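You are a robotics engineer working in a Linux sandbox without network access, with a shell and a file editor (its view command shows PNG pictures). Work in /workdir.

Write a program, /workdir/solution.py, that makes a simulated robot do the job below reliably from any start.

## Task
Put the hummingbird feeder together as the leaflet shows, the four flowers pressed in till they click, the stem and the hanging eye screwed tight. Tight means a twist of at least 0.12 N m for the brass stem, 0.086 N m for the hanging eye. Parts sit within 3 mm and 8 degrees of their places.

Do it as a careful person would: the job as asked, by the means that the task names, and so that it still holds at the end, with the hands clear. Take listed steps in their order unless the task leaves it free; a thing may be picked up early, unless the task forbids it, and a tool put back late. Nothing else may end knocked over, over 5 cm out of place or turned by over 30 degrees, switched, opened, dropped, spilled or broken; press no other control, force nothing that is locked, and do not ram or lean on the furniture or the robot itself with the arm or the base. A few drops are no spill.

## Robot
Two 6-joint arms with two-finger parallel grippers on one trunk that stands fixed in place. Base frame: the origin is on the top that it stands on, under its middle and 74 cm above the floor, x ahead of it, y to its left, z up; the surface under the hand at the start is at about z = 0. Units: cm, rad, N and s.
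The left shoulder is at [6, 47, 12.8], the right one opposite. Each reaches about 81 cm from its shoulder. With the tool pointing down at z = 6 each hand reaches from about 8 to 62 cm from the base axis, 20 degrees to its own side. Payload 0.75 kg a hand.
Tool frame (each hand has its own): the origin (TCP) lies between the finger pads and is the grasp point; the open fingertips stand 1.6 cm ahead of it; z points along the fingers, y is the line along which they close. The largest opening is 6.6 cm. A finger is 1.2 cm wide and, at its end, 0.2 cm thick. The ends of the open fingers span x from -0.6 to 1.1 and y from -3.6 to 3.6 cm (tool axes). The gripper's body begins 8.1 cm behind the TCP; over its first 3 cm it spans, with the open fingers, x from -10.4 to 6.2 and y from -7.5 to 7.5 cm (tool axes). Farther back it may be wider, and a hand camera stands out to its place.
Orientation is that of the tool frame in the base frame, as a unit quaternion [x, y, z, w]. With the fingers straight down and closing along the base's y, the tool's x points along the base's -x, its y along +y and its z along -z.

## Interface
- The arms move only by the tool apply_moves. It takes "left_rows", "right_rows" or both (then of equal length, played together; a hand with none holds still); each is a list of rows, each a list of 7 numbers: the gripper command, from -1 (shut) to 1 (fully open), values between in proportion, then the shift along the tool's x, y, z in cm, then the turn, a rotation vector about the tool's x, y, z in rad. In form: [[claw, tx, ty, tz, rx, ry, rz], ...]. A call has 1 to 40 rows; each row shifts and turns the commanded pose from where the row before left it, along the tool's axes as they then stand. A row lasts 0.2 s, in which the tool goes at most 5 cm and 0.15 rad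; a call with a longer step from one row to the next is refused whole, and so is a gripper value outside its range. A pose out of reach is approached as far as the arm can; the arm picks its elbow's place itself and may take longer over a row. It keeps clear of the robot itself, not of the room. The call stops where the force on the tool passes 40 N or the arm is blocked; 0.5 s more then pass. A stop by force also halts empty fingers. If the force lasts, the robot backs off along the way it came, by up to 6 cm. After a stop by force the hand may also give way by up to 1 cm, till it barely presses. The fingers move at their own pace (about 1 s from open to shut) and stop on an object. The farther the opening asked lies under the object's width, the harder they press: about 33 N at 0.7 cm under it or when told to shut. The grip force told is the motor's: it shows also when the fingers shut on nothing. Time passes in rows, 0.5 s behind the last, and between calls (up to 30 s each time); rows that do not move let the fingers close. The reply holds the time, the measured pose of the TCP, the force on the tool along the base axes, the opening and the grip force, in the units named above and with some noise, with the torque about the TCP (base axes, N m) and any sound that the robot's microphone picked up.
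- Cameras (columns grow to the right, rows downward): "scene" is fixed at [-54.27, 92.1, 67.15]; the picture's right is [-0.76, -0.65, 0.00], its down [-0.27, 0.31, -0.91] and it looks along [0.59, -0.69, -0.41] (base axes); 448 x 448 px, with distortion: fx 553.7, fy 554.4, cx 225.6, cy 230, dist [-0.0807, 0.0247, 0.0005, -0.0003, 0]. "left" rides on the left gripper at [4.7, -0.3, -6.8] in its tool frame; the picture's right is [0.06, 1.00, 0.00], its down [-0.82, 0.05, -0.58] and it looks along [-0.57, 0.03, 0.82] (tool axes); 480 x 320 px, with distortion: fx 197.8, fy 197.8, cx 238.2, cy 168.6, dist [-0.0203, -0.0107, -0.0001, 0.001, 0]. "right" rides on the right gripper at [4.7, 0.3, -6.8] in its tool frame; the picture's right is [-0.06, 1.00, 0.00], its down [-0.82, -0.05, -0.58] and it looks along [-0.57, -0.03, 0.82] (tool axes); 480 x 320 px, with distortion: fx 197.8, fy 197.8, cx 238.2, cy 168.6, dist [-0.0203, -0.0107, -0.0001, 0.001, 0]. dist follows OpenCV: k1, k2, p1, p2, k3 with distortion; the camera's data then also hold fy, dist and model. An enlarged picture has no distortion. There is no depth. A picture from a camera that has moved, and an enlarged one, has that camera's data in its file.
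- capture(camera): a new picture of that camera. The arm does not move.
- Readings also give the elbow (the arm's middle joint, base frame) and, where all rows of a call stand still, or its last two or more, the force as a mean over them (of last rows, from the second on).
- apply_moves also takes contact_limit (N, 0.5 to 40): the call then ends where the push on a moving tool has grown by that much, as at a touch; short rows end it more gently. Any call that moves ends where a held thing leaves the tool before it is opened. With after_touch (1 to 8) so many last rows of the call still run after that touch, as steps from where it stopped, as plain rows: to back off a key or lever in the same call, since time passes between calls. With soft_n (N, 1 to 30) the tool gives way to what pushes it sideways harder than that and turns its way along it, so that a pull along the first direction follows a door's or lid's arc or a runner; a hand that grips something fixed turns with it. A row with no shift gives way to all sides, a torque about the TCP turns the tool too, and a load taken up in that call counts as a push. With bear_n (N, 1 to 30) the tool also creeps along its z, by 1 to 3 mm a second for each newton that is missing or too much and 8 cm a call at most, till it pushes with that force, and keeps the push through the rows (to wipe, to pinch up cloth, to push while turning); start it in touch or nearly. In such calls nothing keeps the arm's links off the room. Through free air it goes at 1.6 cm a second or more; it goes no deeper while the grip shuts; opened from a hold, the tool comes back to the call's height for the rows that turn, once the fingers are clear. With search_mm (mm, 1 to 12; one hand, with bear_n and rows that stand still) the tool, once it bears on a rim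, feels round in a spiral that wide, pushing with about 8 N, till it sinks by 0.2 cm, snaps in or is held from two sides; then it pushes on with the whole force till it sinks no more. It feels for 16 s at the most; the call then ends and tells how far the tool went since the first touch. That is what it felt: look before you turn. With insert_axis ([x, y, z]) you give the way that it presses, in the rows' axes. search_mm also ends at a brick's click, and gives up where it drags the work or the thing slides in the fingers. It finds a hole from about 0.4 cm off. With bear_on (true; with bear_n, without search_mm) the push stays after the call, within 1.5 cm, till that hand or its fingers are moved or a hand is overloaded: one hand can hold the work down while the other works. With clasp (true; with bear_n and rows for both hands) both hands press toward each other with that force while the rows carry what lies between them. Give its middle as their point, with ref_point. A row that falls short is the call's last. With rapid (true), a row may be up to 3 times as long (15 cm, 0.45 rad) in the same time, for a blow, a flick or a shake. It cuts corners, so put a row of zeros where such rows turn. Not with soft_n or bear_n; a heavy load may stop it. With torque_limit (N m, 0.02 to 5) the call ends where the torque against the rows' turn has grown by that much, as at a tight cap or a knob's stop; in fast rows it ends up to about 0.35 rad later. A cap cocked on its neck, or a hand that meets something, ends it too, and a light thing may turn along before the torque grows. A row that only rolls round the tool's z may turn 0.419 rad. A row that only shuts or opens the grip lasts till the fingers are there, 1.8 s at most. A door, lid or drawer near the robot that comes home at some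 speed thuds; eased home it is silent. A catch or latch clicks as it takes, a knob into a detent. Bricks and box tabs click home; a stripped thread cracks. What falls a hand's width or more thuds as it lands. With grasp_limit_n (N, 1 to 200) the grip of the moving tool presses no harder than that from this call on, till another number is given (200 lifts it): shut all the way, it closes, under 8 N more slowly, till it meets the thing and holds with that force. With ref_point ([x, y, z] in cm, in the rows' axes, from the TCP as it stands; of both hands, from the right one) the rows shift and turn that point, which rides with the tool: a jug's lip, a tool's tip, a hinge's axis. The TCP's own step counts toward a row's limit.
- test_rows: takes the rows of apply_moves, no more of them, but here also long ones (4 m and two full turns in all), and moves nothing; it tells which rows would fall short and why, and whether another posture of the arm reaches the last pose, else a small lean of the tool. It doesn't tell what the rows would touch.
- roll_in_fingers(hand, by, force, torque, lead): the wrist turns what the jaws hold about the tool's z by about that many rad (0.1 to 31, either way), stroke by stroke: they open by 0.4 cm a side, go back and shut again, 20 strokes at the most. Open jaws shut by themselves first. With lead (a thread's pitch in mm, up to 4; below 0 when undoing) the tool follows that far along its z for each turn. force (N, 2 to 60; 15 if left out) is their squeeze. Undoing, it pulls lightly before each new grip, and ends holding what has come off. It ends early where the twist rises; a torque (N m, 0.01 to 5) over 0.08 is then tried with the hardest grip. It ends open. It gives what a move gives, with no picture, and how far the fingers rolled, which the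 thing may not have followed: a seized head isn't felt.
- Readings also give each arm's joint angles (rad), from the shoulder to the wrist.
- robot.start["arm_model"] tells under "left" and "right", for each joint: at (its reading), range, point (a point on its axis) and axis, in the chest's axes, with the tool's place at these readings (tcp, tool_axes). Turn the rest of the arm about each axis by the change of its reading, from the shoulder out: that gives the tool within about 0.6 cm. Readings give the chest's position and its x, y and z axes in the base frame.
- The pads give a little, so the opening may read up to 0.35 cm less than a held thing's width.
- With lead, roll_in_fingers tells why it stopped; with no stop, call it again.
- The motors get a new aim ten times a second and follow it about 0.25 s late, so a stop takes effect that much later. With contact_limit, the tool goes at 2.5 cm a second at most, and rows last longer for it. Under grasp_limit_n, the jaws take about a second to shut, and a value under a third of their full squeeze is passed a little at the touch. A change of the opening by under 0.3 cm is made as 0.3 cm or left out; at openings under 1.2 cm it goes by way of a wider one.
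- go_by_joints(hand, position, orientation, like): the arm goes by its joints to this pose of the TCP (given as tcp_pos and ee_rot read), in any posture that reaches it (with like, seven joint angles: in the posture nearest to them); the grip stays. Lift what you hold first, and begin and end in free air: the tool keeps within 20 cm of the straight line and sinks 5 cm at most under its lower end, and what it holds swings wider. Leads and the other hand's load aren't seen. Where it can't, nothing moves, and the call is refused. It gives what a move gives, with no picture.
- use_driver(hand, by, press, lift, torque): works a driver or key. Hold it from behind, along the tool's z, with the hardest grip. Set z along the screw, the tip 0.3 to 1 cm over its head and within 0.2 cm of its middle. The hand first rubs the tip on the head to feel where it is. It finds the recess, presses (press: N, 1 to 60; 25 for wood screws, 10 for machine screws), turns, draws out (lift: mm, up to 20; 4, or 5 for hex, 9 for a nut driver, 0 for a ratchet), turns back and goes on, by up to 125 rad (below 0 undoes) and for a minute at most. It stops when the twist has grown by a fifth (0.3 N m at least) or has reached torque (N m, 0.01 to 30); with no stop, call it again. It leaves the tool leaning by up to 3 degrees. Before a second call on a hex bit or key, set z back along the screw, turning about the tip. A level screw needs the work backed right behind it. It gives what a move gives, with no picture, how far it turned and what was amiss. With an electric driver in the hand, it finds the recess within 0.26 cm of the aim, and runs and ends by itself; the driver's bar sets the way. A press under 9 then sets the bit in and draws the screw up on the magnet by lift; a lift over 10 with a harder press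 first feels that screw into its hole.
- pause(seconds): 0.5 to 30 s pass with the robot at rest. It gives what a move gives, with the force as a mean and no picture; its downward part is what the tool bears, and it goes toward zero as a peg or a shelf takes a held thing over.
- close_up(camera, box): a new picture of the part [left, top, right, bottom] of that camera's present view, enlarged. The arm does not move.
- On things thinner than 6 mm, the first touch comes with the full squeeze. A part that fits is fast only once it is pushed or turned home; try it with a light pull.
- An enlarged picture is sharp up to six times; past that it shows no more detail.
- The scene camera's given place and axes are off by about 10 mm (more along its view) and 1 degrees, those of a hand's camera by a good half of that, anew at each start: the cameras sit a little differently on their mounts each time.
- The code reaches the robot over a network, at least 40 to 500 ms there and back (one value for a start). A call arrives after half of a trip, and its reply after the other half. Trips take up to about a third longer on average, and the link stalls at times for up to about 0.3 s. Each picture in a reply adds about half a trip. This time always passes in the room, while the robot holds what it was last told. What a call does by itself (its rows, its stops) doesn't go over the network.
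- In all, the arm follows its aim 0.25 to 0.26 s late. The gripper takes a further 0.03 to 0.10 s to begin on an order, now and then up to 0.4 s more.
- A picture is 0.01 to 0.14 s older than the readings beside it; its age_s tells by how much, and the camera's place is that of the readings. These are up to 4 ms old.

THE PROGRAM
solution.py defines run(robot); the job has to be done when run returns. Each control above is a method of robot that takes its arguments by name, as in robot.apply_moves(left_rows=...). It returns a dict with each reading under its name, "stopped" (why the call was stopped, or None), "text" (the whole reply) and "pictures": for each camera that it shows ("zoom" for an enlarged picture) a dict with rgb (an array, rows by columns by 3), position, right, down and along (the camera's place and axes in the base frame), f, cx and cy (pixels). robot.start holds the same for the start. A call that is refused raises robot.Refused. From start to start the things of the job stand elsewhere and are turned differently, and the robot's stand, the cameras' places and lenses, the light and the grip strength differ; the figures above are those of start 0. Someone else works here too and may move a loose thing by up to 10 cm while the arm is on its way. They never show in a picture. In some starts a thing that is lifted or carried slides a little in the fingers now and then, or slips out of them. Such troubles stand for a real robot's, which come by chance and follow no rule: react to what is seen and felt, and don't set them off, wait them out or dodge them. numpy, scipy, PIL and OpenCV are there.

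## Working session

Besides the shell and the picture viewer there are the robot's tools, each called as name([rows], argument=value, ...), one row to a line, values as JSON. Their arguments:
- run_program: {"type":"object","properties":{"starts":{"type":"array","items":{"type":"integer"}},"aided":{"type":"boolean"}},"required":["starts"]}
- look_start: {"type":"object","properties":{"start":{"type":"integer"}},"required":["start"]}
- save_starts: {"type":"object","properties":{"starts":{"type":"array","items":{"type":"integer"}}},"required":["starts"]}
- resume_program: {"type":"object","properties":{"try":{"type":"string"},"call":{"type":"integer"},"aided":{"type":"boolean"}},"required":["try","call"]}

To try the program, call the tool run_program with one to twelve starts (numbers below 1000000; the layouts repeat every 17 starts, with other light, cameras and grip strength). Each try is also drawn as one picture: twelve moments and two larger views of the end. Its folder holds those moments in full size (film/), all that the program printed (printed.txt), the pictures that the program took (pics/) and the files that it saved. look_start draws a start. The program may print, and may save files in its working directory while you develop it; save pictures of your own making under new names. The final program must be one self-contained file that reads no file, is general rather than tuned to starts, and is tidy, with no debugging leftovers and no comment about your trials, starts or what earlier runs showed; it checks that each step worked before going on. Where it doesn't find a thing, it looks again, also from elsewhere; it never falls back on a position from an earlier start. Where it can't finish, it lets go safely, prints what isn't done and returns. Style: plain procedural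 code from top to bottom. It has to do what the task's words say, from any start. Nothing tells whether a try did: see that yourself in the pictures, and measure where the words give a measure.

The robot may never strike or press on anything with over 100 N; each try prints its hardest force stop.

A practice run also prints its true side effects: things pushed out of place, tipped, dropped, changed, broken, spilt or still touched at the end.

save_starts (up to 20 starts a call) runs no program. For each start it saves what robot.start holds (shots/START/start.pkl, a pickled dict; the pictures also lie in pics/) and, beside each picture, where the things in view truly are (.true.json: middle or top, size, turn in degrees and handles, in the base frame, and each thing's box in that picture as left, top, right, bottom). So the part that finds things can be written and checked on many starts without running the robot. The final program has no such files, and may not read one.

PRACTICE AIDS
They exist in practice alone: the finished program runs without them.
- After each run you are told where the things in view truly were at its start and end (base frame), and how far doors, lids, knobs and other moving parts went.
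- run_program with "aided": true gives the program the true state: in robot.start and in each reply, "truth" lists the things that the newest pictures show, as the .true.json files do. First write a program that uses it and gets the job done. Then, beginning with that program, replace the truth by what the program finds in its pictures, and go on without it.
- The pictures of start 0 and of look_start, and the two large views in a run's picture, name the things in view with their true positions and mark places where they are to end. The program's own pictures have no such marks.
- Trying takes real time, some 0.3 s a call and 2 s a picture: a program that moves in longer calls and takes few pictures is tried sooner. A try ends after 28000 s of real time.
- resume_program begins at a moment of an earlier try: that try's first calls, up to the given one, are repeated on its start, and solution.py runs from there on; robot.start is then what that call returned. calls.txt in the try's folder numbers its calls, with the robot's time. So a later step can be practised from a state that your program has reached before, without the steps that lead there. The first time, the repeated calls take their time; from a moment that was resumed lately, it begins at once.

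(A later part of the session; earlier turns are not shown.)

```bash
cd /workdir; cat src/f_calibration.py src/g_finding.py
```

```text
# ---------------------------------------------------------------- calibration

# Spread of the six joint offsets, the camera's shift and the camera's turn on its mount.
ERROR_SPREAD = np.array([0.03, 0.012, 0.012, 0.06, 0.025, 0.06] + [0.7] * 3 + [0.011] * 3)
FINGERTIP = np.array([0.79, 3.3, 1.5])
# Landmark kinds: height, how well it is known, and the pixel noise of a sighting.
LANDMARKS = {"cover": (1.35, 0.03, 0.3), "dish": (2.95, 0.1, 0.5), "moat": (1.0, 0.05, 0.4),
             "flower": (1.6, 0.7, 0.6), "socket": (1.6, 0.03, 0.4)}
# Survey poses of the left hand: x, y, z, yaw, lean toward x, lean toward y; mirrored for the right.
SURVEY = [(32, 7, 29, -0.2, -0.3, -0.3), (32, 4, 28, 2.6, 0.3, -0.3), (35, 21, 28, 2.7, 0.3, 0.0),
          (18, 16, 29, 2.5, 0.3, -0.2), (17, 11, 29, 3.0, 0.3, 0.3), (25, 7, 28, 3.0, 0.3, 0.2),
          (27, 7, 27, 0.5, 0.3, 0.1), (11, 7, 26, 0.6, -0.3, -0.3), (15, 16, 30, 0.8, -0.2, -0.3),
          (25, 27, 28, 1.0, -0.3, -0.2), (32, 31, 24, 0.3, -0.2, -0.2)]


def find_fingertips(views):
    """Pixels of the open fingers' outer corners: the fingers are what stays dark in every picture."""
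    light = np.sort([v["rgb"][..., 0] for v in views], axis=0)[-2]
    finger, table = np.percentile(light[110:220], [10, 75])
    dark = cv2.resize(light, None, fx=4, fy=4, interpolation=cv2.INTER_LINEAR) < (finger + table) / 2
    pixels = (np.argwhere(dark)[:, ::-1] + 0.5) / 4 - 0.5
    pixels = pixels[(pixels[:, 1] > 90) & (pixels[:, 1] < 210)]
    tips = []
    for side in (-1, 1):
        own = pixels[side * (pixels[:, 0] - light.shape[1] / 2) > 0]
        ahead = own @ [-0.7 * side, -1]
        tips.append(own[ahead > ahead.max() - 0.3].mean(axis=0))
    return np.array(tips)


def on_wood(view, spot, radius):
    """The share of bare wood on a ring round a spot of the table, as far as it is in sight."""
    points = circle(radius, 0, 40) + spot * [1, 1, 0]
    pixels = project(view, points)
    pixels = pixels[in_sight(view, points, pixels)]
    return np.sum(sample(colours(view)["wood"], pixels) > 0) / (len(pixels) + 4)


def find_big_part(view, kind):
    """Pixel of the middle of the cover, the dish or the moat, if this picture shows it well."""
    model, mask = single(kind), (colours(view)[COLOUR[kind]] > 0) & ~finger_mask(view)
    _, _, stats, middles = cv2.connectedComponentsWithStats(cv2.morphologyEx(np.uint8(mask), cv2.MORPH_OPEN, np.ones((3, 3))))
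    fits = []
    for area, middle in zip(stats[1:, 4], middles[1:]):
        spot = at_height(view, middle, 1.0) - UP
        size = area * (np.linalg.norm(spot - camera(view)[0]) / view["lens"][0, 0]) ** 2 / (np.pi * RADIUS[kind] ** 2)
        if 0.15 < size < 1.6 and on_wood(view, spot, RADIUS[kind] + 2) > 0.5:
            pose, found = locate(model, spun((spot, np.eye(3)), kind, 0.15), [view], 0.5 * RADIUS[kind], 1.5, [0.05, 0.05, 0.1])
            fits.append((found * len(outline(model, pose, view)[0]) / len(outline(model, pose, view, True)[0]), pose))
    found, pose = max(fits, key=lambda each: each[0], default=(0, None))
    return [(kind, project(view, middle_of(model, pose)))] if found > 0.35 else []


def find_landmarks(view):
    """(kind, pixel) of the things in a picture that mark fixed points."""
    light = np.log(view["rgb"][..., 0] + 8)
    shade = cv2.medianBlur((light * 40).astype(np.uint8), 21) / np.float32(40) - light
    found = [("flower", b["pixel"]) for b in blobs(view, colours(view)["yellow"] - 0.08, 1.6)
             if 4.0 < b["area"] < 9.0 and b["fill"] > 0.85 and b["on wood"] > 0.6]
    found += [("socket", b["pixel"]) for b in blobs(view, shade - 0.3, 1.6)
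              if 0.4 < b["area"] < 1.6 and b["fill"] > 0.92 and b["on wood"] > 0.8]
    return found + [each for kind in ("cover", "dish", "moat") for each in find_big_part(view, kind)]


def group_sightings(views, gates):
    """Group the landmarks of all pictures by where they fall on the table."""
    groups = []
    for kind, gate in gates.items():
        seen = [(i, pixel) for i, view in enumerate(views) for k, pixel in view["landmarks"] if k == kind]
        spots = np.reshape([at_height(views[i], pixel, LANDMARKS[kind][0]) for i, pixel in seen], (-1, 3))
        left = np.ones(len(seen), bool)
        while left.any():
            near = (np.linalg.norm(spots[:, None] - spots, axis=2) < gate) & left & left[:, None]
            members = np.flatnonzero(near[near.sum(axis=1).argmax()])
            left[members] = False
            if len({seen[m][0] for m in members}) > 2:
                groups.append({"kind": kind, "point": np.median(spots[members], axis=0),
                               "seen": [seen[m] for m in members]})
    return groups


def adjust(views, groups):
    """Fit both arms' errors and the landmarks' places to the sightings and the fingertips."""
    q, lens = (np.array([v[key] for v in views]) for key in ("q", "lens"))
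    pos, rot = (np.array([v["read"][k] for v in views]) for k in (0, 1))
    own = {hand: np.array([v["hand"] == hand for v in views]) for hand in HANDS}
    which = np.array([i for g in groups for i, _ in g["seen"]], int)
    what = np.array([n for n, g in enumerate(groups) for _ in g["seen"]], int)
    pixels = np.reshape([pixel for g in groups for _, pixel in g["seen"]], (-1, 2))
    height, slack, noise = np.reshape([LANDMARKS[g["kind"]] for g in groups], (-1, 3)).T

    def misfit(x):
        cam_pos, cam_rot, points, parts = pos.copy(), rot.copy(), x[24:].reshape(-1, 3), []
        for hand, errors in zip(HANDS, x[:24].reshape(2, 12) * ERROR_SPREAD):
            mine = own[hand]
            cam_pos[mine], cam_rot[mine] = true_cameras(hand, q[mine], pos[mine], rot[mine], errors)
            tcp, tool, _ = forward(hand, q[mine] + errors[:6])
            tips = tcp[:, None] + FINGERTIP * [[1, -1, 1], [1, 1, 1]] @ np.swapaxes(tool, 1, 2)
            image = (tips - cam_pos[mine, None]) @ cam_rot[mine] @ np.swapaxes(lens[mine], 1, 2)
            parts.append((np.mean(image[..., :2] / image[..., 2:], axis=0) - state["tips"][hand]).ravel() / 0.4)
        image = ((points[what] - cam_pos[which])[:, None] @ cam_rot[which] @ np.swapaxes(lens[which], 1, 2))[:, 0]
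        off = (image[:, :2] / image[:, 2:] - pixels) / noise[what, None]
        off /= (1 + (off ** 2).sum(axis=1, keepdims=True) / 4) ** 0.3
        return np.concatenate([off.ravel(), *parts, x[:24], (points[:, 2] - height) / slack])

    start = np.concatenate([state["errors"][hand] / ERROR_SPREAD for hand in HANDS] + [g["point"] for g in groups])
    x = least_squares(misfit, start, method="lm", max_nfev=40 * len(start)).x
    state["errors"] = dict(zip(HANDS, x[:24].reshape(2, 12) * ERROR_SPREAD))
    for group, point in zip(groups, x[24:].reshape(-1, 3)):
        group["point"] = point
    for view in views:
        view.pop("fingers", None)
        view.pop("camera", None)


def survey_pose(hand, x, y, z, yaw, lean_x, lean_y):
    side = SIDE[hand]
    return np.array([x, side * y, z], float), pointing_down(side * yaw, (lean_x, side * lean_y))


def calibrate(views):
    """Find both arms' joint offsets and camera mounts from the survey's pictures."""
    for hand in HANDS:
        own = [v for v in views if v["hand"] == hand]
        learn_wood(hand, own)
        state["tips"][hand] = find_fingertips(own)
    adjust(views, [])
    for view in views:
        view["landmarks"] = find_landmarks(view)
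    single_parts = dict.fromkeys(("cover", "dish", "moat"), 8.0)
    for gates in (single_parts, single_parts | {"flower": 2.2}, dict.fromkeys(LANDMARKS, 1.6), dict.fromkeys(LANDMARKS, 1.2)):
        groups = group_sightings(views, gates)
        adjust(views, groups)
    return groups


# ---------------------------------------------------------------- finding things

PLAN_CELL = 0.25
PLAN = np.stack(np.meshgrid(np.arange(-20, 66, PLAN_CELL), np.arange(-62, 62, PLAN_CELL), indexing="ij"), axis=-1)
BLOCK = np.array([5.0, 10.5, 1.6])  # half width, half length, height
SOCKETS = np.array([[-2.6, y] for y in (-7.5, -2.5, 2.5, 7.5)])
# How far each part's axis may be tipped when it lies at rest.
PROPPED = 1.5
REST_TILTS = {"dish": [0], "cover": [0], "flower": [0, np.pi, 0.92, PROPPED], "stem": [0, 1.66], "moat": [0, np.pi, 1.47],
              "eye": [0, 1.81, PROPPED]}
LIKELY, CERTAIN = 0.8, 1.2  # scores of recognise
NEEDED = {"cover": 1, "dish": 1, "moat": 1, "stem": 1, "flower": 4, "eye": 1}


def plan_cells(points):
    cells = np.round((points[..., :2] - PLAN[0, 0]) / PLAN_CELL).astype(int)
    return tuple(np.moveaxis(np.clip(cells, 0, np.subtract(PLAN.shape[:2], 1)), -1, 0))


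def blurred(image, width):
    return cv2.GaussianBlur(np.float32(image), (0, 0), width / PLAN_CELL)


def plan_view(views, floors=0.0):
    """The tints of the table from straight above, as the median of the views; those of wood where none sees it."""
    points = np.dstack([PLAN, np.full(PLAN.shape[:2], 1.2) + floors]).reshape(-1, 3)
    layers = []
    for view in views:
        pixels = project(view, points)
        seen = in_sight(view, points, pixels) & (unit(points - camera(view)[0])[:, 2] < -0.45)
        layer = cv2.remap(np.float32(np.dstack(against_wood(view))), np.float32(pixels.reshape(PLAN.shape)), None, cv2.INTER_LINEAR)
        layers.append(np.where(seen.reshape(*PLAN.shape[:2], 1), layer, np.inf))
    count = np.isfinite(layers).sum(axis=0)
    middle = np.take_along_axis(np.sort(layers, axis=0), np.array([np.maximum(count - 1, 0) // 2, count // 2]), axis=0)
    return np.moveaxis(np.where(count > 0, middle.mean(axis=0), 0), -1, 0), count[..., 0]


def shade(plan):
    """How much darker than their surroundings the spots of the plan are."""
    return cv2.medianBlur(np.uint8(np.clip(plan[2] * 50 + 180, 0, 255)), 25) / 50 - 3.6 - plan[2]


def filled_hull(mask):
    """The convex hull of a mask's largest patch."""
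    borders = cv2.findContours(np.uint8(mask), cv2.RETR_EXTERNAL, cv2.CHAIN_APPROX_SIMPLE)[0]
    hull = np.zeros(mask.shape, np.uint8)
    if borders:
        cv2.fillConvexPoly(hull, cv2.convexHull(max(borders, key=cv2.contourArea)), 1)
    return hull > 0


def grown(mask, by):
    return distance_transform_edt(~mask, sampling=PLAN_CELL) <= by


def find_table(plan, count):
    """The open table top, and the heights of what stands fixed there: walls, the robot's feet and leaning pole, the leaflet."""
    maps = surfaces(*plan)
    bases = np.min([np.linalg.norm(PLAN - spot[:2], axis=2) for spot in state["shoulder"].values()], axis=0)
    pole = np.linalg.norm(np.maximum(abs(PLAN + [10, 0]) - [10, 0], 0), axis=2)
    feet = np.select([abs(PLAN[..., 1]) > 57, pole < 2.5, pole < 5, bases < 7, bases < 10.5], [90, 21.5 - 3 * PLAN[..., 0], 11, 18, 2.5])
    top = filled_hull(~grown((maps["wood"] < 0) | (count == 0), 0.5))
    rim = grown(~top | (PLAN[..., 0] > PLAN[-2, 0, 0]), 1.5)
    paper = grown(~grown((maps["pale"] < 0) | (plan[2] < -0.6), 0.3), 0.8) & top & (PLAN[..., 0] > 20)
    patches = cv2.connectedComponents(np.uint8(paper))[1]
    leaflet = filled_hull(np.isin(patches, patches[paper & rim]))
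    depth = np.cumsum(grown(leaflet, 0.5), axis=0) * PLAN_CELL
    return ~grown(~top | (feet > 0) | (depth > 0), 0.5), np.maximum(np.minimum(2.1 * depth, 28), feet)


def find_block(plan):
    """The pose of the drying block, by its row of sockets and its outline."""
    dark = np.minimum(blurred(shade(plan), 0.25) - blurred(abs(shade(plan)), 1.2), 0.3) * state["table"]
    edges = np.minimum(np.hypot(*np.gradient(blurred(plan[2], 0.2))), 0.1)
    rim = np.vstack([np.linspace(-BLOCK[:2], BLOCK[:2] * way, 20) for way in ([1, -1], [-1, 1])])
    spots, best = PLAN[dark > 0.05], (-np.inf, None)
    for rot in about(2, np.arange(0, 2 * np.pi, 0.02)):
        middles = spots - rot[:2, :2] @ SOCKETS[1]
        score = dark[plan_cells(middles[:, None] + SOCKETS @ rot[:2, :2].T)].sum(axis=1)
        score += 5 * edges[plan_cells(middles[:, None] + np.vstack([rim, -rim]) @ rot[:2, :2].T)].mean(axis=1)
        if score.max() > best[0]:
            best = score.max(), (np.append(middles[score.argmax()], 0), rot)
    return best[1]


def on_block(points, margin=0.0):
    pos, rot = state["block"]
    return np.all(abs((points[..., :2] - pos[:2]) @ rot[:2, :2]) < BLOCK[:2] + margin, axis=-1)


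def likely_spots(plan, kind):
    """Where on the table the plan has this kind of part's colour, the best first."""
    maps = surfaces(*plan)
    match = np.clip(maps[COLOUR[kind]] / 0.1 + 0.5, 0, 1)
    if COLOUR[kind] == "brass":
        match = np.maximum(match, np.clip(shade(plan) / 0.4 - 0.4, 0, 1)) * (np.maximum(maps["green"], maps["red"]) < 0)
    match = blurred(match * state["table"], 0.55 * RADIUS[kind])
    size = 2 * int(RADIUS[kind] / PLAN_CELL) + 1
    peaks = (match == cv2.dilate(match, np.ones((size, size)))) & (match > 0.2)
    return [np.append(spot, 0) for spot in PLAN[peaks][np.argsort(-match[peaks])]]


def resting(kind, spot, rot, floor):
    """The pose of a part turned by rot that lies on a floor with its middle over spot."""
    middle = rot @ UP * LENGTH[kind] / 2
    return np.append(spot[:2] - middle[:2], floor - (skin(kind) @ rot[2]).min()), rot


def floor_map(spots=PLAN, margin=0.0):
    """The height of what a part on each spot lies on: the table, the block or the cover's plate."""
    floors = BLOCK[2] * on_block(spots, margin)
    for part in state["parts"]:
        if part["kind"] == "cover" and "held" not in part:
            distance = np.linalg.norm(spots[..., :2] - part["pose"][0][:2], axis=-1)
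            floors = np.where((distance > 1.5) & (distance < 8 + margin), part["pose"][0][2] + PORTS[0, 2], floors)
    return floors


def floors_at(spot):
    """The heights of what a part near this spot may lie on."""
    return sorted({float(floor_map(spot, margin)) for margin in (-1.5, 1.0)})


def recognise(kind, spot, views, within):
    """Score and pose of the way of lying near a spot that explains the pictures best."""
    found = []
    for floor in floors_at(spot):
        for tilt in REST_TILTS[kind]:
            level = abs(np.sin(tilt)) < 0.1
            rots = about(2, np.arange(0, 0.1 if level else 2 * np.pi, 0.2)) @ about(0, tilt)
            poses = [resting(kind, spot, rot, floor) for rot in rots]
            if level or kind == "flower" or tilt == PROPPED:
                step = 0.2 if level else 0.42 if kind == "flower" else 0.8
                poses = [each for pose in poses for each in spun(pose, kind, step)]
            give = (0.25, [0.03, 0.03, 0.2]) if level else (0.6, 0.2)
            pose, share = locate(single(kind), poses, views, within, [1, 1, give[0]], give[1])
            match = np.mean([search(single(kind), [pose], view, 0)[0][0] for view in views])
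            found.append((share + match - min(3 * (tipped(pose) - tilt) ** 2, 0.15), pose))
            if found[-1][0] > CERTAIN and level:
                return found[-1]
    return max(found, key=lambda each: each[0])


def best_views(views, spot, radius, count):
    """The views that show a spot whole and from nearest by."""
    points = circle(radius, 1.5, 12) + spot
    worth = [in_sight(view, points, project(view, points)).mean() ** 4 / np.linalg.norm(spot - camera(view)[0]) for view in views]
    return [views[i] for i in np.argsort(worth)[::-1][:count]]


def centre(part):
    return middle_of(single(part["kind"]), part["pose"])


def part_points(part):
    return placed(skin(part["kind"]), compose(tool_pose(part["hand"]), part["held"]) if "held" in part else part["pose"])


def surroundings(part, margin):
    return np.vstack([part_points(part)[::5] + way for way in circle(margin, 0, 6)])


def grounded(kind, pose):
    """A pose as it was seen, set down on what the part lies on."""
    lowest = placed(skin(kind), pose)[:, 2].min()
    return shifted(pose, UP * min((floor - lowest for floor in floors_at(middle_of(single(kind), pose))), key=abs))


def unclaimed(spot, parts):
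    """Whether none of these parts stands on a spot."""
    return all(np.linalg.norm((centre(part) - spot)[:2]) > min(RADIUS[part["kind"]], 3) + 0.6 for part in parts)


def spot_parts(kind, views, plan, others):
    """The parts of a kind that the views show, apart from the others, the surest first."""
    found = []
    for spot in [spot for spot in likely_spots(plan, kind) if unclaimed(spot, others)][:7]:
        score, pose = recognise(kind, spot, best_views(views, spot, RADIUS[kind] + 1, 4), 1.5 + 0.1 * RADIUS[kind])
        found.append({"kind": kind, "pose": grounded(kind, pose), "score": score})
        if sum(part["score"] > 1.0 for part in found) >= NEEDED[kind]:
            break
    found.sort(key=lambda part: -part["score"])
    return [part for i, part in enumerate(found) if part["score"] > LIKELY - 0.2 and unclaimed(centre(part), found[:i])]


def take_stock(views):
    """Note the table, the block and all parts."""
    plan, count = plan_view(views)
    state["table"], state["fixtures"] = find_table(plan, count)
    state["block"], state["parts"] = find_block(plan), []
    for kind, needed in NEEDED.items():
        state["parts"] += spot_parts(kind, views, plan, state["parts"])[:needed]
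```

```bash
cd /workdir; cat src/h_room.py src/i_handling.py
```

```text
# ---------------------------------------------------------------- room to move

GAP_STEPS = np.array([0, 0.25, 0.5, 0.75, 1.0, 1.5, 2.0, 3.0, 4.0])
PEGS = np.array([[2.8, -4, 2.6], [2.8, 4, 2.6]])
# The gripper's rail, body, bracket and camera: opposite corners in the tool frame.
HAND_BOXES = [((-2.2, -7.5, -10), (2.2, 7.5, -7.6)), ((-4.2, -2.8, -22), (2.2, 2.8, -8)),
              ((-11.3, -2.5, -13.5), (-4, 2.5, -9)), ((2, -1, -9.4), (6.3, 1, -7.3))]
ELBOW_ROOM = 50.5  # how far to the side an elbow may go


def arm_points(hand, q, width, load=None):
    """Points of the hand, its load and the forearm's underside at joint readings q, and the gap each needs."""
    boxes = [np.stack(np.meshgrid(*[np.linspace(a, b, int((b - a) / 1.8) + 2) for a, b in zip(*box)]), axis=-1) for box in HAND_BOXES]
    points = np.vstack([*finger_points(width), *[box.reshape(-1, 3) for box in boxes]])
    if load:
        points = np.vstack([points, placed(skin(load["kind"])[::11], load["held"])])
    pos, rot, elbow = forward(hand, np.nan_to_num(q) + state["errors"][hand][:6])
    wrist = pos - WRIST_TO_TCP * rot[..., 2]
    forearm = np.linspace(wrist, elbow, 15, axis=-2) - 3 * UP
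    need = np.concatenate([np.interp(points[:, 2], [-7, 1.55], [1.3, 0.3]), np.full(15, 2.5)])
    return np.concatenate([points @ np.swapaxes(rot, -1, -2) + pos[..., None, :], forearm], axis=-2), need


def height_map(skip=None):
    """How high the fixtures, the block's pegs and all parts but one stand on the table."""
    heights = state["fixtures"].copy()
    clouds = [part_points(part) for part in state["parts"] if part is not skip and "held" not in part]
    points = np.vstack(clouds + [placed(circle(0.3, 0) + peg, state["block"]) for peg in PEGS])
    np.maximum.at(heights, plan_cells(points), points[:, 2])
    return np.float32(np.where(heights > 0, heights, -10))


def obstacles(hand=None, skip=None):
    """For each spot of the table the greatest height within each of GAP_STEPS, and, for a hand, the other arm."""
    heights, sizes = height_map(skip), 2 * np.round(GAP_STEPS[1:] / PLAN_CELL).astype(int) + 1
    relief = np.dstack([cv2.dilate(heights, cv2.getStructuringElement(cv2.MORPH_ELLIPSE, (size, size))) for size in sizes])
    other = OTHER.get(hand)
    return relief, other and KDTree(arm_points(other, joints(other), opening(other), load_of(other))[0])


def gaps_to_arm(arm, points):
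    return arm.query(points, distance_upper_bound=4.5)[0] - 0.5


def gaps(around, points):
    """How far these points are from the obstacles around and from the block."""
    relief, other_arm = around
    gap = np.hypot(np.maximum(points[..., 2:] - relief[plan_cells(points)], 0), GAP_STEPS[:-1]).min(axis=-1)
    gap = np.minimum(gap, np.linalg.norm(np.maximum(abs(placed(points, inverse(state["block"]))) - BLOCK, 0), axis=-1))
    if other_arm:
        gap = np.minimum(gap, gaps_to_arm(other_arm, points))
    return np.maximum(gap, 1e-3)


def strain(hand, q):
    """How near postures come to the joints' ends and to full stretch; infinite where they cannot be had."""
    q = np.nan_to_num(q)
    room = np.maximum(np.minimum(q - JOINT_LOW, JOINT_HIGH - q), 1e-3)
    cost = ((0.12 / room) ** 2).sum(axis=-1) + (0.4 / np.maximum(q[..., 2] - UPPER_ARM_BEND, 1e-3)) ** 2
    return np.where((cost < 12) & (abs(forward(hand, q)[2][..., 1]) < ELBOW_ROOM), cost, np.inf)


def effort(hand, pos, rot, width, around):
    """The cost of each of these tool poses, by strain and by lack of room; infinite where there is none.
    After a setback the costs are stirred, so that what has failed is not tried in just the same way again."""
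    q = joints_for(hand, pos, rot)
    cost = strain(hand, q) + min(state["setbacks"], 2) * np.random.default_rng(state["setbacks"]).random(len(q))
    able = np.isfinite(cost)
    if able.any():
        points, need = arm_points(hand, q[able], width)
        tight = need / gaps(around, points)
        free = (tight.max(axis=1) < 1.4) & (points[..., 2] > 0.6 * need).all(axis=1)
        cost[able] += np.where(free, 2 * tight.max(axis=1) ** 2 + 0.03 * (tight ** 4).sum(axis=1), np.inf)
    return cost


def cheapest(hand, pos, rot, width, extra=0.0, skip=None):
    cost = effort(hand, pos, rot, width, obstacles(hand, skip)) + extra
    if not np.isfinite(cost.min()):
        raise Trouble("the %s hand finds no room" % hand)
    return pos[cost.argmin()], rot[cost.argmin()]


def lifted(hand, pose, by):
    """A pose that much higher, leaning in or out as far as the arm needs to get there with ease."""
    pos, leans = pose[0] + max(by, 0) * UP, np.arange(-10, 11) * 0.08 * (by > 0)
    rots = turn(np.outer(leans, heading(joints_for(hand, *pose)[0] + np.pi / 2))) @ pose[1]
    return pos, rots[np.argmin(strain(hand, joints_for(hand, pos, rots)) + 10 * abs(leans) + (leans != 0))]


def load_of(hand):
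    return next((part for part in state["parts"] if "held" in part and part["hand"] == hand), None)


def travel(hand, goal):
    """Go up, across and down to a pose; with a load, no higher than it takes to clear everything."""
    start, around, ways = tool_pose(hand), obstacles(hand), []
    for detour in (False, True):
        for height in range(3, 34, 3):
            ends = [lifted(hand, pose, height - pose[0][2]) for pose in (start, goal)]
            stops = [joints_for(hand, *pose) for pose in ends]
            if detour:
                stops.insert(1, joints_for(hand, *survey_pose(hand, 28, 20, height, -0.8, 0, 0)))
            if np.isnan(stops).any():
                continue
            route = np.vstack([sweep(hand, a, b) for a, b in zip(stops, stops[1:])])
            points, need = arm_points(hand, route, opening(hand), load_of(hand))
            room = min((np.minimum(gaps(around, points), points[..., 2]) - need).min(), 1.5)
            up_and_down = np.linspace([joints(hand), joints_for(hand, *goal)], [stops[0], stops[-1]], 14)[1:]
            points, need = arm_points(hand, up_and_down.reshape(-1, 6), opening(hand), load_of(hand))
            room = min(room, (gaps_to_arm(around[1], points) - need).min())
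            if abs(forward(hand, route)[2][:, 1]).max() < ELBOW_ROOM + 1:
                ways.append((room - 0.01 * abs(height - (0 if load_of(hand) else 14)) - 0.3 * detour, ends, route))
    room, ends, route = max(ways, key=lambda way: way[0], default=(-9, None, None))
    if room < -1:
        raise Trouble("the %s arm finds no way" % hand)
    if ends[0][0][2] > start[0][2] + 0.5:
        go(hand, ends[0])
    follow(hand, route)
    if ends[1][0][2] > goal[0][2] + 0.5:
        go(hand, goal)


def park_pose(hand):
    return survey_pose(hand, 33, 38, 25, 0, 0, 0)


def park(hand):
    if np.linalg.norm(tool_pose(hand)[0] - park_pose(hand)[0]) > 5:
        travel(hand, park_pose(hand))


def land(hand, goal, point, clear, limit=11, step=0.6, below=0.0):
    """From clear cm above, bring a point of the tool down on its goal; False if it meets something first."""
    go(hand, raised(hand, goal, clear))
    settle(hand, goal, point)
    return sink(hand, point, placed(point, goal)[2] - below, limit, step)


def ease(hand):
    """Take the push off what the hand rests on."""
    for _ in range(3):
        if push(hand) > 6:
            bear(hand, 2)


def press(hand, force):
    """Build up a downward push of about this many N on what the hand rests on."""
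    for _ in range(9):
        if push(hand) < force - 1.5:
            bear(hand, force)


# ---------------------------------------------------------------- picking up and putting down

# Where a part is gripped along its axis, how deep between the fingers, its width there, the opening to come with
# and that for tight spots, the greatest squeeze, and by how much the fingers may be out of line with its axis.
Grip = namedtuple("Grip", "along depth width wide narrow squeeze skew")
GRIPS = {"dish": Grip(3.6, 1.2, 1.75, 4.4, 3.0, 200, 0.46), "cover": Grip(2.2, 0.8, 3.4, 5.6, 4.6, 200, 0.31),
         "flower": Grip(1.8, 0.5, 2.7, 4.8, 3.8, 200, 0.48), "stem": Grip(6.6, 1.2, 1.3, 4.0, 2.4, 200, 0.08),
         "moat": Grip(1.6, 0.9, 5.33, 6.6, 6.2, 15, 0.31), "eye": Grip(0.9, 0.55, 1.8, 4.0, 2.8, 200, 0.08)}
TILTS = np.array([-0.66, -0.55, -0.45, -0.3, -0.15, 0, 0.15, 0.3, 0.45, 0.6, 0.75, 0.87])
YAWS = np.arange(24) * np.pi / 12
TIP, PAD = np.array([0.3, 0, 1.55]), np.array([0.3, 0, 0])
RIGHTS_ITSELF = 0.36  # a part let go at less than this tilt comes to stand
WORK_REACH = 54.0


def grip_poses(kind, pose, yaw, tilt):
    """Tool poses that grip a part, with the fingertips clear of what it lies on."""
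    rot = tilted(yaw, tilt)
    along = 4.5 if kind == "stem" and tipped(pose) > 0.5 else GRIPS[kind].along
    tip = placed(along * UP, pose) + GRIPS[kind].depth * rot[..., 2]
    tip[..., 2] = np.maximum(tip[..., 2], placed(skin(kind), pose)[:, 2].min() + 0.3 + 0.55 * abs(np.sin(tilt)))
    return tip - rot @ TIP, rot


def best_grip(kind, pose, around, hovering=None):
    """The grip that holds a part ready for its seat, or else one to set it down in a better way."""
    axis = pose[1][:, 2]
    if 0.25 < tipped(pose) < 2.9:
        yaws = bearing(axis) + np.array([0, np.pi])
    else:
        yaws = bearing(pose[1][:, 0]) + np.pi / 8 * np.array([-1, 1, 7, 9]) if kind == "eye" else YAWS
    yaws, tilts = (each.ravel() for each in np.meshgrid(yaws, TILTS))
    skew = wrapped(np.arctan2(heading(yaws) @ axis, axis[2]) + tilts)
    righting = np.clip(skew, TILTS[0], TILTS[-1])
    left = abs(skew - righting)
    gains = left < (1.75 if tipped(pose) > 2.5 else RIGHTS_ITSELF)
    pos, rot = grip_poses(kind, pose, yaws, tilts)
    grips = []
    for hand in HANDS:
        ready = (abs(skew) <= GRIPS[kind].skew) & (reach_of(hand, state["site"]) < WORK_REACH)
        extra = np.where(ready, 8 * skew ** 2, np.where(gains, 8 + 4 * left, 18) + tilts ** 2)
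        extra += 0.3 * np.sin(yaws - bearing(pose[0] - state["shoulder"][hand])) ** 2
        if hand == hovering:
            extra += 0.7 * np.linalg.norm(turn_between(tool_pose(hand)[1], rot), axis=1) - 1.5
        for width, risk in ((GRIPS[kind].wide, 0), (GRIPS[kind].narrow, 2)):
            cost = effort(hand, pos, rot, width, around) + extra + risk
            best = cost.argmin()
            grips.append({"cost": cost[best], "hand": hand, "yaw": yaws[best], "tilt": tilts[best], "opening": width,
                          "ready": ready[best], "putting tilt": np.where(gains, righting, tilts)[best]})
    return min(grips, key=lambda grip: grip["cost"])


def grip_cost(part):
    return best_grip(part["kind"], part["pose"], obstacles(skip=part))["cost"]


def identify(hand, part):
    """Look down at a part and note how it lies."""
    views = look(hand, surroundings(part, 2.0))
    score, pose = recognise(part["kind"], centre(part), views[:1], 2.6)
    if score < LIKELY:
        raise Trouble("the %s is not where it was" % part["kind"])
    part["pose"] = grounded(part["kind"], pose)


def sight_standing(views, part):
    """Where these pictures show a part that is not held and whose pose is nearly known."""
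    poses = spun(part["pose"], part["kind"]) if tipped(part["pose"]) < 0.25 else [part["pose"]]
    pose, share = locate(single(part["kind"]), poses, views[:1], 0.8, [0.5, 0.5, 0.2], [0.03, 0.03, 0.1])
    if share < 0.3:
        raise Trouble("the %s is not where it was" % part["kind"])
    return pose


def surprise(part, pose):
    """How unlikely it is that a held part has come to this pose: it may slide down or swing, but hardly stray sideways."""
    tool = tool_pose(part["hand"])
    before, pads = compose(tool, part["held"]), placed(TIP, tool)
    moved = placed(placed(pads, inverse(before)), pose) - pads
    swing, spin = np.linalg.norm(pose[1] - before[1], axis=0)[[2, 0]]
    return np.minimum([2 * moved[2] ** 2, 3 * moved[:2] @ moved[:2], 3 * swing ** 2, spin ** 2], [0.08, 0.3, 0.08, 0.1]).sum()


def sight_held(view, part, also=()):
    """Note how a part sits in the fingers, where it may have slid or, but for the eye, swung; returns its pose."""
    kind, tool = part["kind"], tool_pose(part["hand"])
    model, before, give = single(kind), compose(tool, part["held"]), 0.015 if kind == "eye" else 0.05
    poses = [shifted(before, -slide * UP) for slide in np.arange(-0.8, 4.5 if kind == "stem" else 1.6, 0.2)] + list(also)
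    if kind != "eye":
        swings = [(TIP - rot @ TIP, rot) for rot in about(1, np.arange(-8, 9) * 0.04)]
        poses += [compose(tool, compose(swing, part["held"])) for swing in swings] + spun(before, kind)
    found = sorted(search(model, poses, view, 0.6, tool[1][:, 2]), key=lambda each: surprise(part, each[1]) - each[0])
    fits = [fit(model, pose, [view], [0.3, 0.15, 0.2], [give, give, 0.15], tool[1]) for _, pose in found[:6]]
    pose, share = max(fits, key=lambda each: each[1] + search(model, [each[0]], view, 0)[0][0] - 2 * surprise(part, each[0]))
    if share < 0.3:
        raise Trouble("the %s is not to be seen in the fingers" % kind)
    part["held"] = compose(inverse(tool), pose)
    return pose


def check_grip(part):
    if abs(opening(part["hand"]) - GRIPS[part["kind"]].width) > 0.6:
        raise Trouble("the fingers do not hold the %s as they should" % part["kind"])


def look_from_above(hand, part, grip_pose):
    park(OTHER[hand])
    set_claw(hand, GRIPS[part["kind"]].wide)
    travel(hand, lifted(hand, grip_pose, part_points(part)[:, 2].max() + 3.5 - placed(TIP, grip_pose)[2]))
    identify(hand, part)


def best_push(part, hands):
    """The hand, and its poses at both ends, for the push that best brings a part into the open."""
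    around, points, options = obstacles(skip=part), part_points(part)[::5], []
    middle = np.append(placed(GRIPS[part["kind"]].along * UP, part["pose"])[:2], points[:, 2].min() + 0.6)
    turned, tilts = (each.ravel() for each in np.meshgrid(np.arange(4) * np.pi / 2, [-0.4, 0, 0.3, 0.6]))
    extra = 0.5 * np.cos(turned) ** 2 + 2 * tilts ** 2 + 6 * np.maximum(-tilts * np.cos(turned), 0)
    for yaw in YAWS:
        way, rots = heading(yaw), tilted(yaw + turned, tilts)
        room = [min(gaps(around, points + by * way).min(), 2.5) for by in (2, 3, 4)]
        tips = np.linspace(middle + (((points - middle) @ way).min() - 1.2) * way, middle + 3 * way, 4)
        for hand in hands:
            cost = sum(effort(hand, tip - rots @ TIP, rots, 0, around) for tip in tips) / 4 + extra - sum(room)
            rot = rots[cost.argmin()]
            options.append((cost.min(), hand, (tips[0] - rot @ TIP, rot), (tips[-1] - rot @ TIP, rot)))
    cost, *best = min(options, key=lambda option: option[0])
    if not np.isfinite(cost):
        raise Trouble("no hand can get at the %s" % part["kind"])
    return best


def nudge(part):
    """Push a part that is too hemmed in for a grip into the open, with shut fingers."""
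    hand, start, _ = best_push(part, HANDS)
    look_from_above(hand, part, (centre(part) - start[1] @ TIP, start[1]))
    if np.isfinite(grip_cost(part)):
        return
    _, start, end = best_push(part, [hand])
    set_claw(hand, 0)
    travel(hand, lifted(hand, start, 3))
    land(hand, start, TIP, 2.0, step=0.3)
    go(hand, end, 0.5)
    withdraw(hand)
    part["pose"] = shifted(part["pose"], 4 * unit(end[0] - start[0]))


def hover(part):
    """Bring a hand above a part, set for the best grip on it as the close view shows it; returns that grip."""
    kind, hand, looked_from = part["kind"], None, None
    for _ in range(7):
        grip = best_grip(kind, part["pose"], obstacles(skip=part), hand)
        goal = grip_poses(kind, part["pose"], grip["yaw"], grip["tilt"])
        if not np.isfinite(grip["cost"]):
            nudge(part)
            hand = None
        elif grip["hand"] == hand and np.linalg.norm(placed(-5 * UP, goal) - placed(-5 * UP, looked_from)) < 2 \
                and np.linalg.norm(turn_between(goal[1], looked_from[1])) < 0.4:
            return grip
        else:
            hand, looked_from = grip["hand"], goal
            look_from_above(hand, part, goal)
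    raise Trouble("the pictures disagree on how the %s lies" % kind)


def grasp(part, grip):
    """Close the hovering hand on a part."""
    kind, hand = part["kind"], grip["hand"]
    go(hand, raised(hand, grip_poses(kind, part["pose"], grip["yaw"], grip["tilt"]), 2.5))
    seen = sight_standing(look(hand, surroundings(part, 0.5)), part)
    goal = grip_poses(kind, seen, grip["yaw"], grip["tilt"])
    if grip["opening"] != GRIPS[kind].wide:
        set_claw(hand, grip["opening"])
    settle(hand, goal, TIP, 0.1)
    if not sink(hand, TIP, placed(TIP, goal)[2], 11, 0.5) and placed(TIP, tool_pose(hand))[2] > placed(TIP, goal)[2] + 0.5:
        raise Trouble("the fingers came down on something beside the %s" % kind)
    ease(hand)
    set_claw(hand, 0, grasp_limit_n=GRIPS[kind].squeeze)
    part.update({"hand": hand, "putting tilt": grip["putting tilt"]})
    check_grip(part)
    held = compose(inverse(tool_pose(hand)), seen)
    part["held"] = shifted(held, [0, -placed(GRIPS[kind].along * UP, held)[1], 0])


def lift(part):
    """Lift a gripped part and look at it; False if it has slipped or slid far, and is then set straight back."""
    hand, held, stood = part["hand"], part["held"], part["pose"]
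    start, slide = tool_pose(hand), 0.0
    try:
        go(hand, raised(hand, start, 2.5))
        both = np.vstack([surroundings(part, 0.5), placed(skin(part["kind"]), stood)])
        seen = sight_held(look(hand, both)[0], part, [compose(start, held)])
        slide = compose(tool_pose(hand), held)[0][2] - seen[0][2]
        check_grip(part)
        if slide < GRIPS[part["kind"]].depth + 0.2:
            return True
        print("The %s has slipped by %.1f cm." % (part["kind"], slide))
    except Trouble as trouble:
        print("While lifting:", trouble)
    if opening(hand) > 0.3:
        sink(hand, TIP, placed(TIP, start)[2] + max(slide - 0.3, 0), 9, 0.3)
    let_go(hand, part)
    part["pose"] = stood
    return False


def take(part):
    """Pick up a part; returns the hand and whether it holds the part ready for its seat."""
    for _ in range(4):
        grip = hover(part)
        grasp(part, grip)
        if lift(part):
            return grip["hand"], grip["ready"] and abs(skew_of(part)) < GRIPS[part["kind"]].skew + 0.1
    raise Trouble("the %s keeps slipping from the fingers" % part["kind"])


def skew_of(part):
    """The tilt of the tool at which the held part is upright."""
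    axis = part["held"][1][:, 2]
    return np.arctan2(-axis[0], -axis[2])


def let_go(hand, part):
    """Open the fingers and draw them back from a part that has been set down."""
    ease(hand)
    part["pose"] = compose(tool_pose(hand), part.pop("held"))
    set_claw(hand, GRIPS[part["kind"]].wide)
    withdraw(hand)


def withdraw(hand):
    pos, rot = tool_pose(hand)
    go(hand, lifted(hand, (pos - 4 * abs(rot[2, 0]) * rot[:, 2], rot), 4))


def lying_after(kind, pose):
    """How a part comes to rest when it is let go in this pose."""
    tilts = [tilt for tilt in REST_TILTS[kind] if 0 < tilt < 3]
    tilt = np.pi if tipped(pose) > 2.5 else tilts[0] if tilts and tipped(pose) > RIGHTS_ITSELF else 0
    rot = about(2, bearing(pose[1][:, 2]) + np.pi / 2) @ about(0, tilt) if tilt else about(2, bearing(pose[1][:, 0]))
    return resting(kind, middle_of(single(kind), pose), rot, 0)


def put_down(hand, part, spots):
    """Set the held part down on the best of these spots, turned so that it is easy to take again."""
    kind, (foot, held_rot), around = part["kind"], part["held"], obstacles(hand)
    tilt = skew_of(part) if abs(skew_of(part) - part["putting tilt"]) < 0.35 else part["putting tilt"]
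    options = []
    for rot in tilted(YAWS, np.clip(tilt, TILTS[0], TILTS[-1])):
        pos = spots + resting(kind, np.zeros(3), rot @ held_rot, 0)[0] - rot @ foot
        pos[:, 2] = np.maximum(pos[:, 2], 0.4 - (np.vstack(finger_points(GRIPS[kind].wide)) @ rot[2]).min())
        cost = effort(hand, pos, np.broadcast_to(rot, (len(pos), 3, 3)), GRIPS[kind].wide, around)
        cost += 0.03 * np.linalg.norm(pos - tool_pose(hand)[0], axis=1) + 0.002 * (reach_of(hand, spots) - 38) ** 2
        if reach_of(hand, state["site"]) >= WORK_REACH:
            cost += np.maximum(reach_of(OTHER[hand], spots) - 52, 0)
        options += [(cost[i], (pos[i], rot)) for i in np.argsort(cost)[:4] if np.isfinite(cost[i])]
    if not options:
        raise Trouble("there is no room to set the %s down" % kind)
    if tipped(compose(options[0][1], part["held"])) > RIGHTS_ITSELF:
        options = [(cost + best_grip(kind, lying_after(kind, compose(goal, part["held"])), around)["cost"], goal)
                   for cost, goal in options]
    goal = min(options, key=lambda option: option[0])[1]
    travel(hand, lifted(hand, goal, 4))
    go(hand, raised(hand, goal, 2.0))
    settle(hand, goal, TIP, 0.3)
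    sink(hand, TIP, placed(TIP, goal)[2] - 1.2, 9, 0.3)
    let_go(hand, part)
    part["pose"] = lying_after(kind, part["pose"])


def put_aside(hand, part):
    """Set the held part down on open table, away from where the feeder is built."""
    size = max(RADIUS[part["kind"]], LENGTH[part["kind"]] / 2)
    room = distance_transform_edt((height_map() < 0) & state["table"] & ~on_block(PLAN), sampling=PLAN_CELL)[::10, ::10]
    spots = np.pad(PLAN[::10, ::10], ((0, 0), (0, 0), (0, 1)))
    room = np.minimum(room, np.linalg.norm(spots - state["site"], axis=2) - RADIUS["cover"])
    room[(reach_of(hand, spots) > 56) | (reach_of(hand, spots) < 20) | (spots[..., 0] < 3)] = 0
    put_down(hand, part, spots[room > max(min(room.max() - 2, size + 4), size + 1)])


def loose(kind):
    return [part for part in state["parts"] if part["kind"] == kind and "seat" not in part]


def fetch(kind):
    """Get a part of this kind into a hand, ready for its seat; it is turned over on the table as often as that takes."""
    if not loose(kind):
        raise Trouble("no %s is to be seen" % kind)
    part = min(loose(kind), key=grip_cost)
    for _ in range(6):
        hand, ready = take(part)
        if ready:
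            return hand, part
        put_aside(hand, part)
    raise Trouble("the %s does not come to lie so that it can be fitted" % kind)
```

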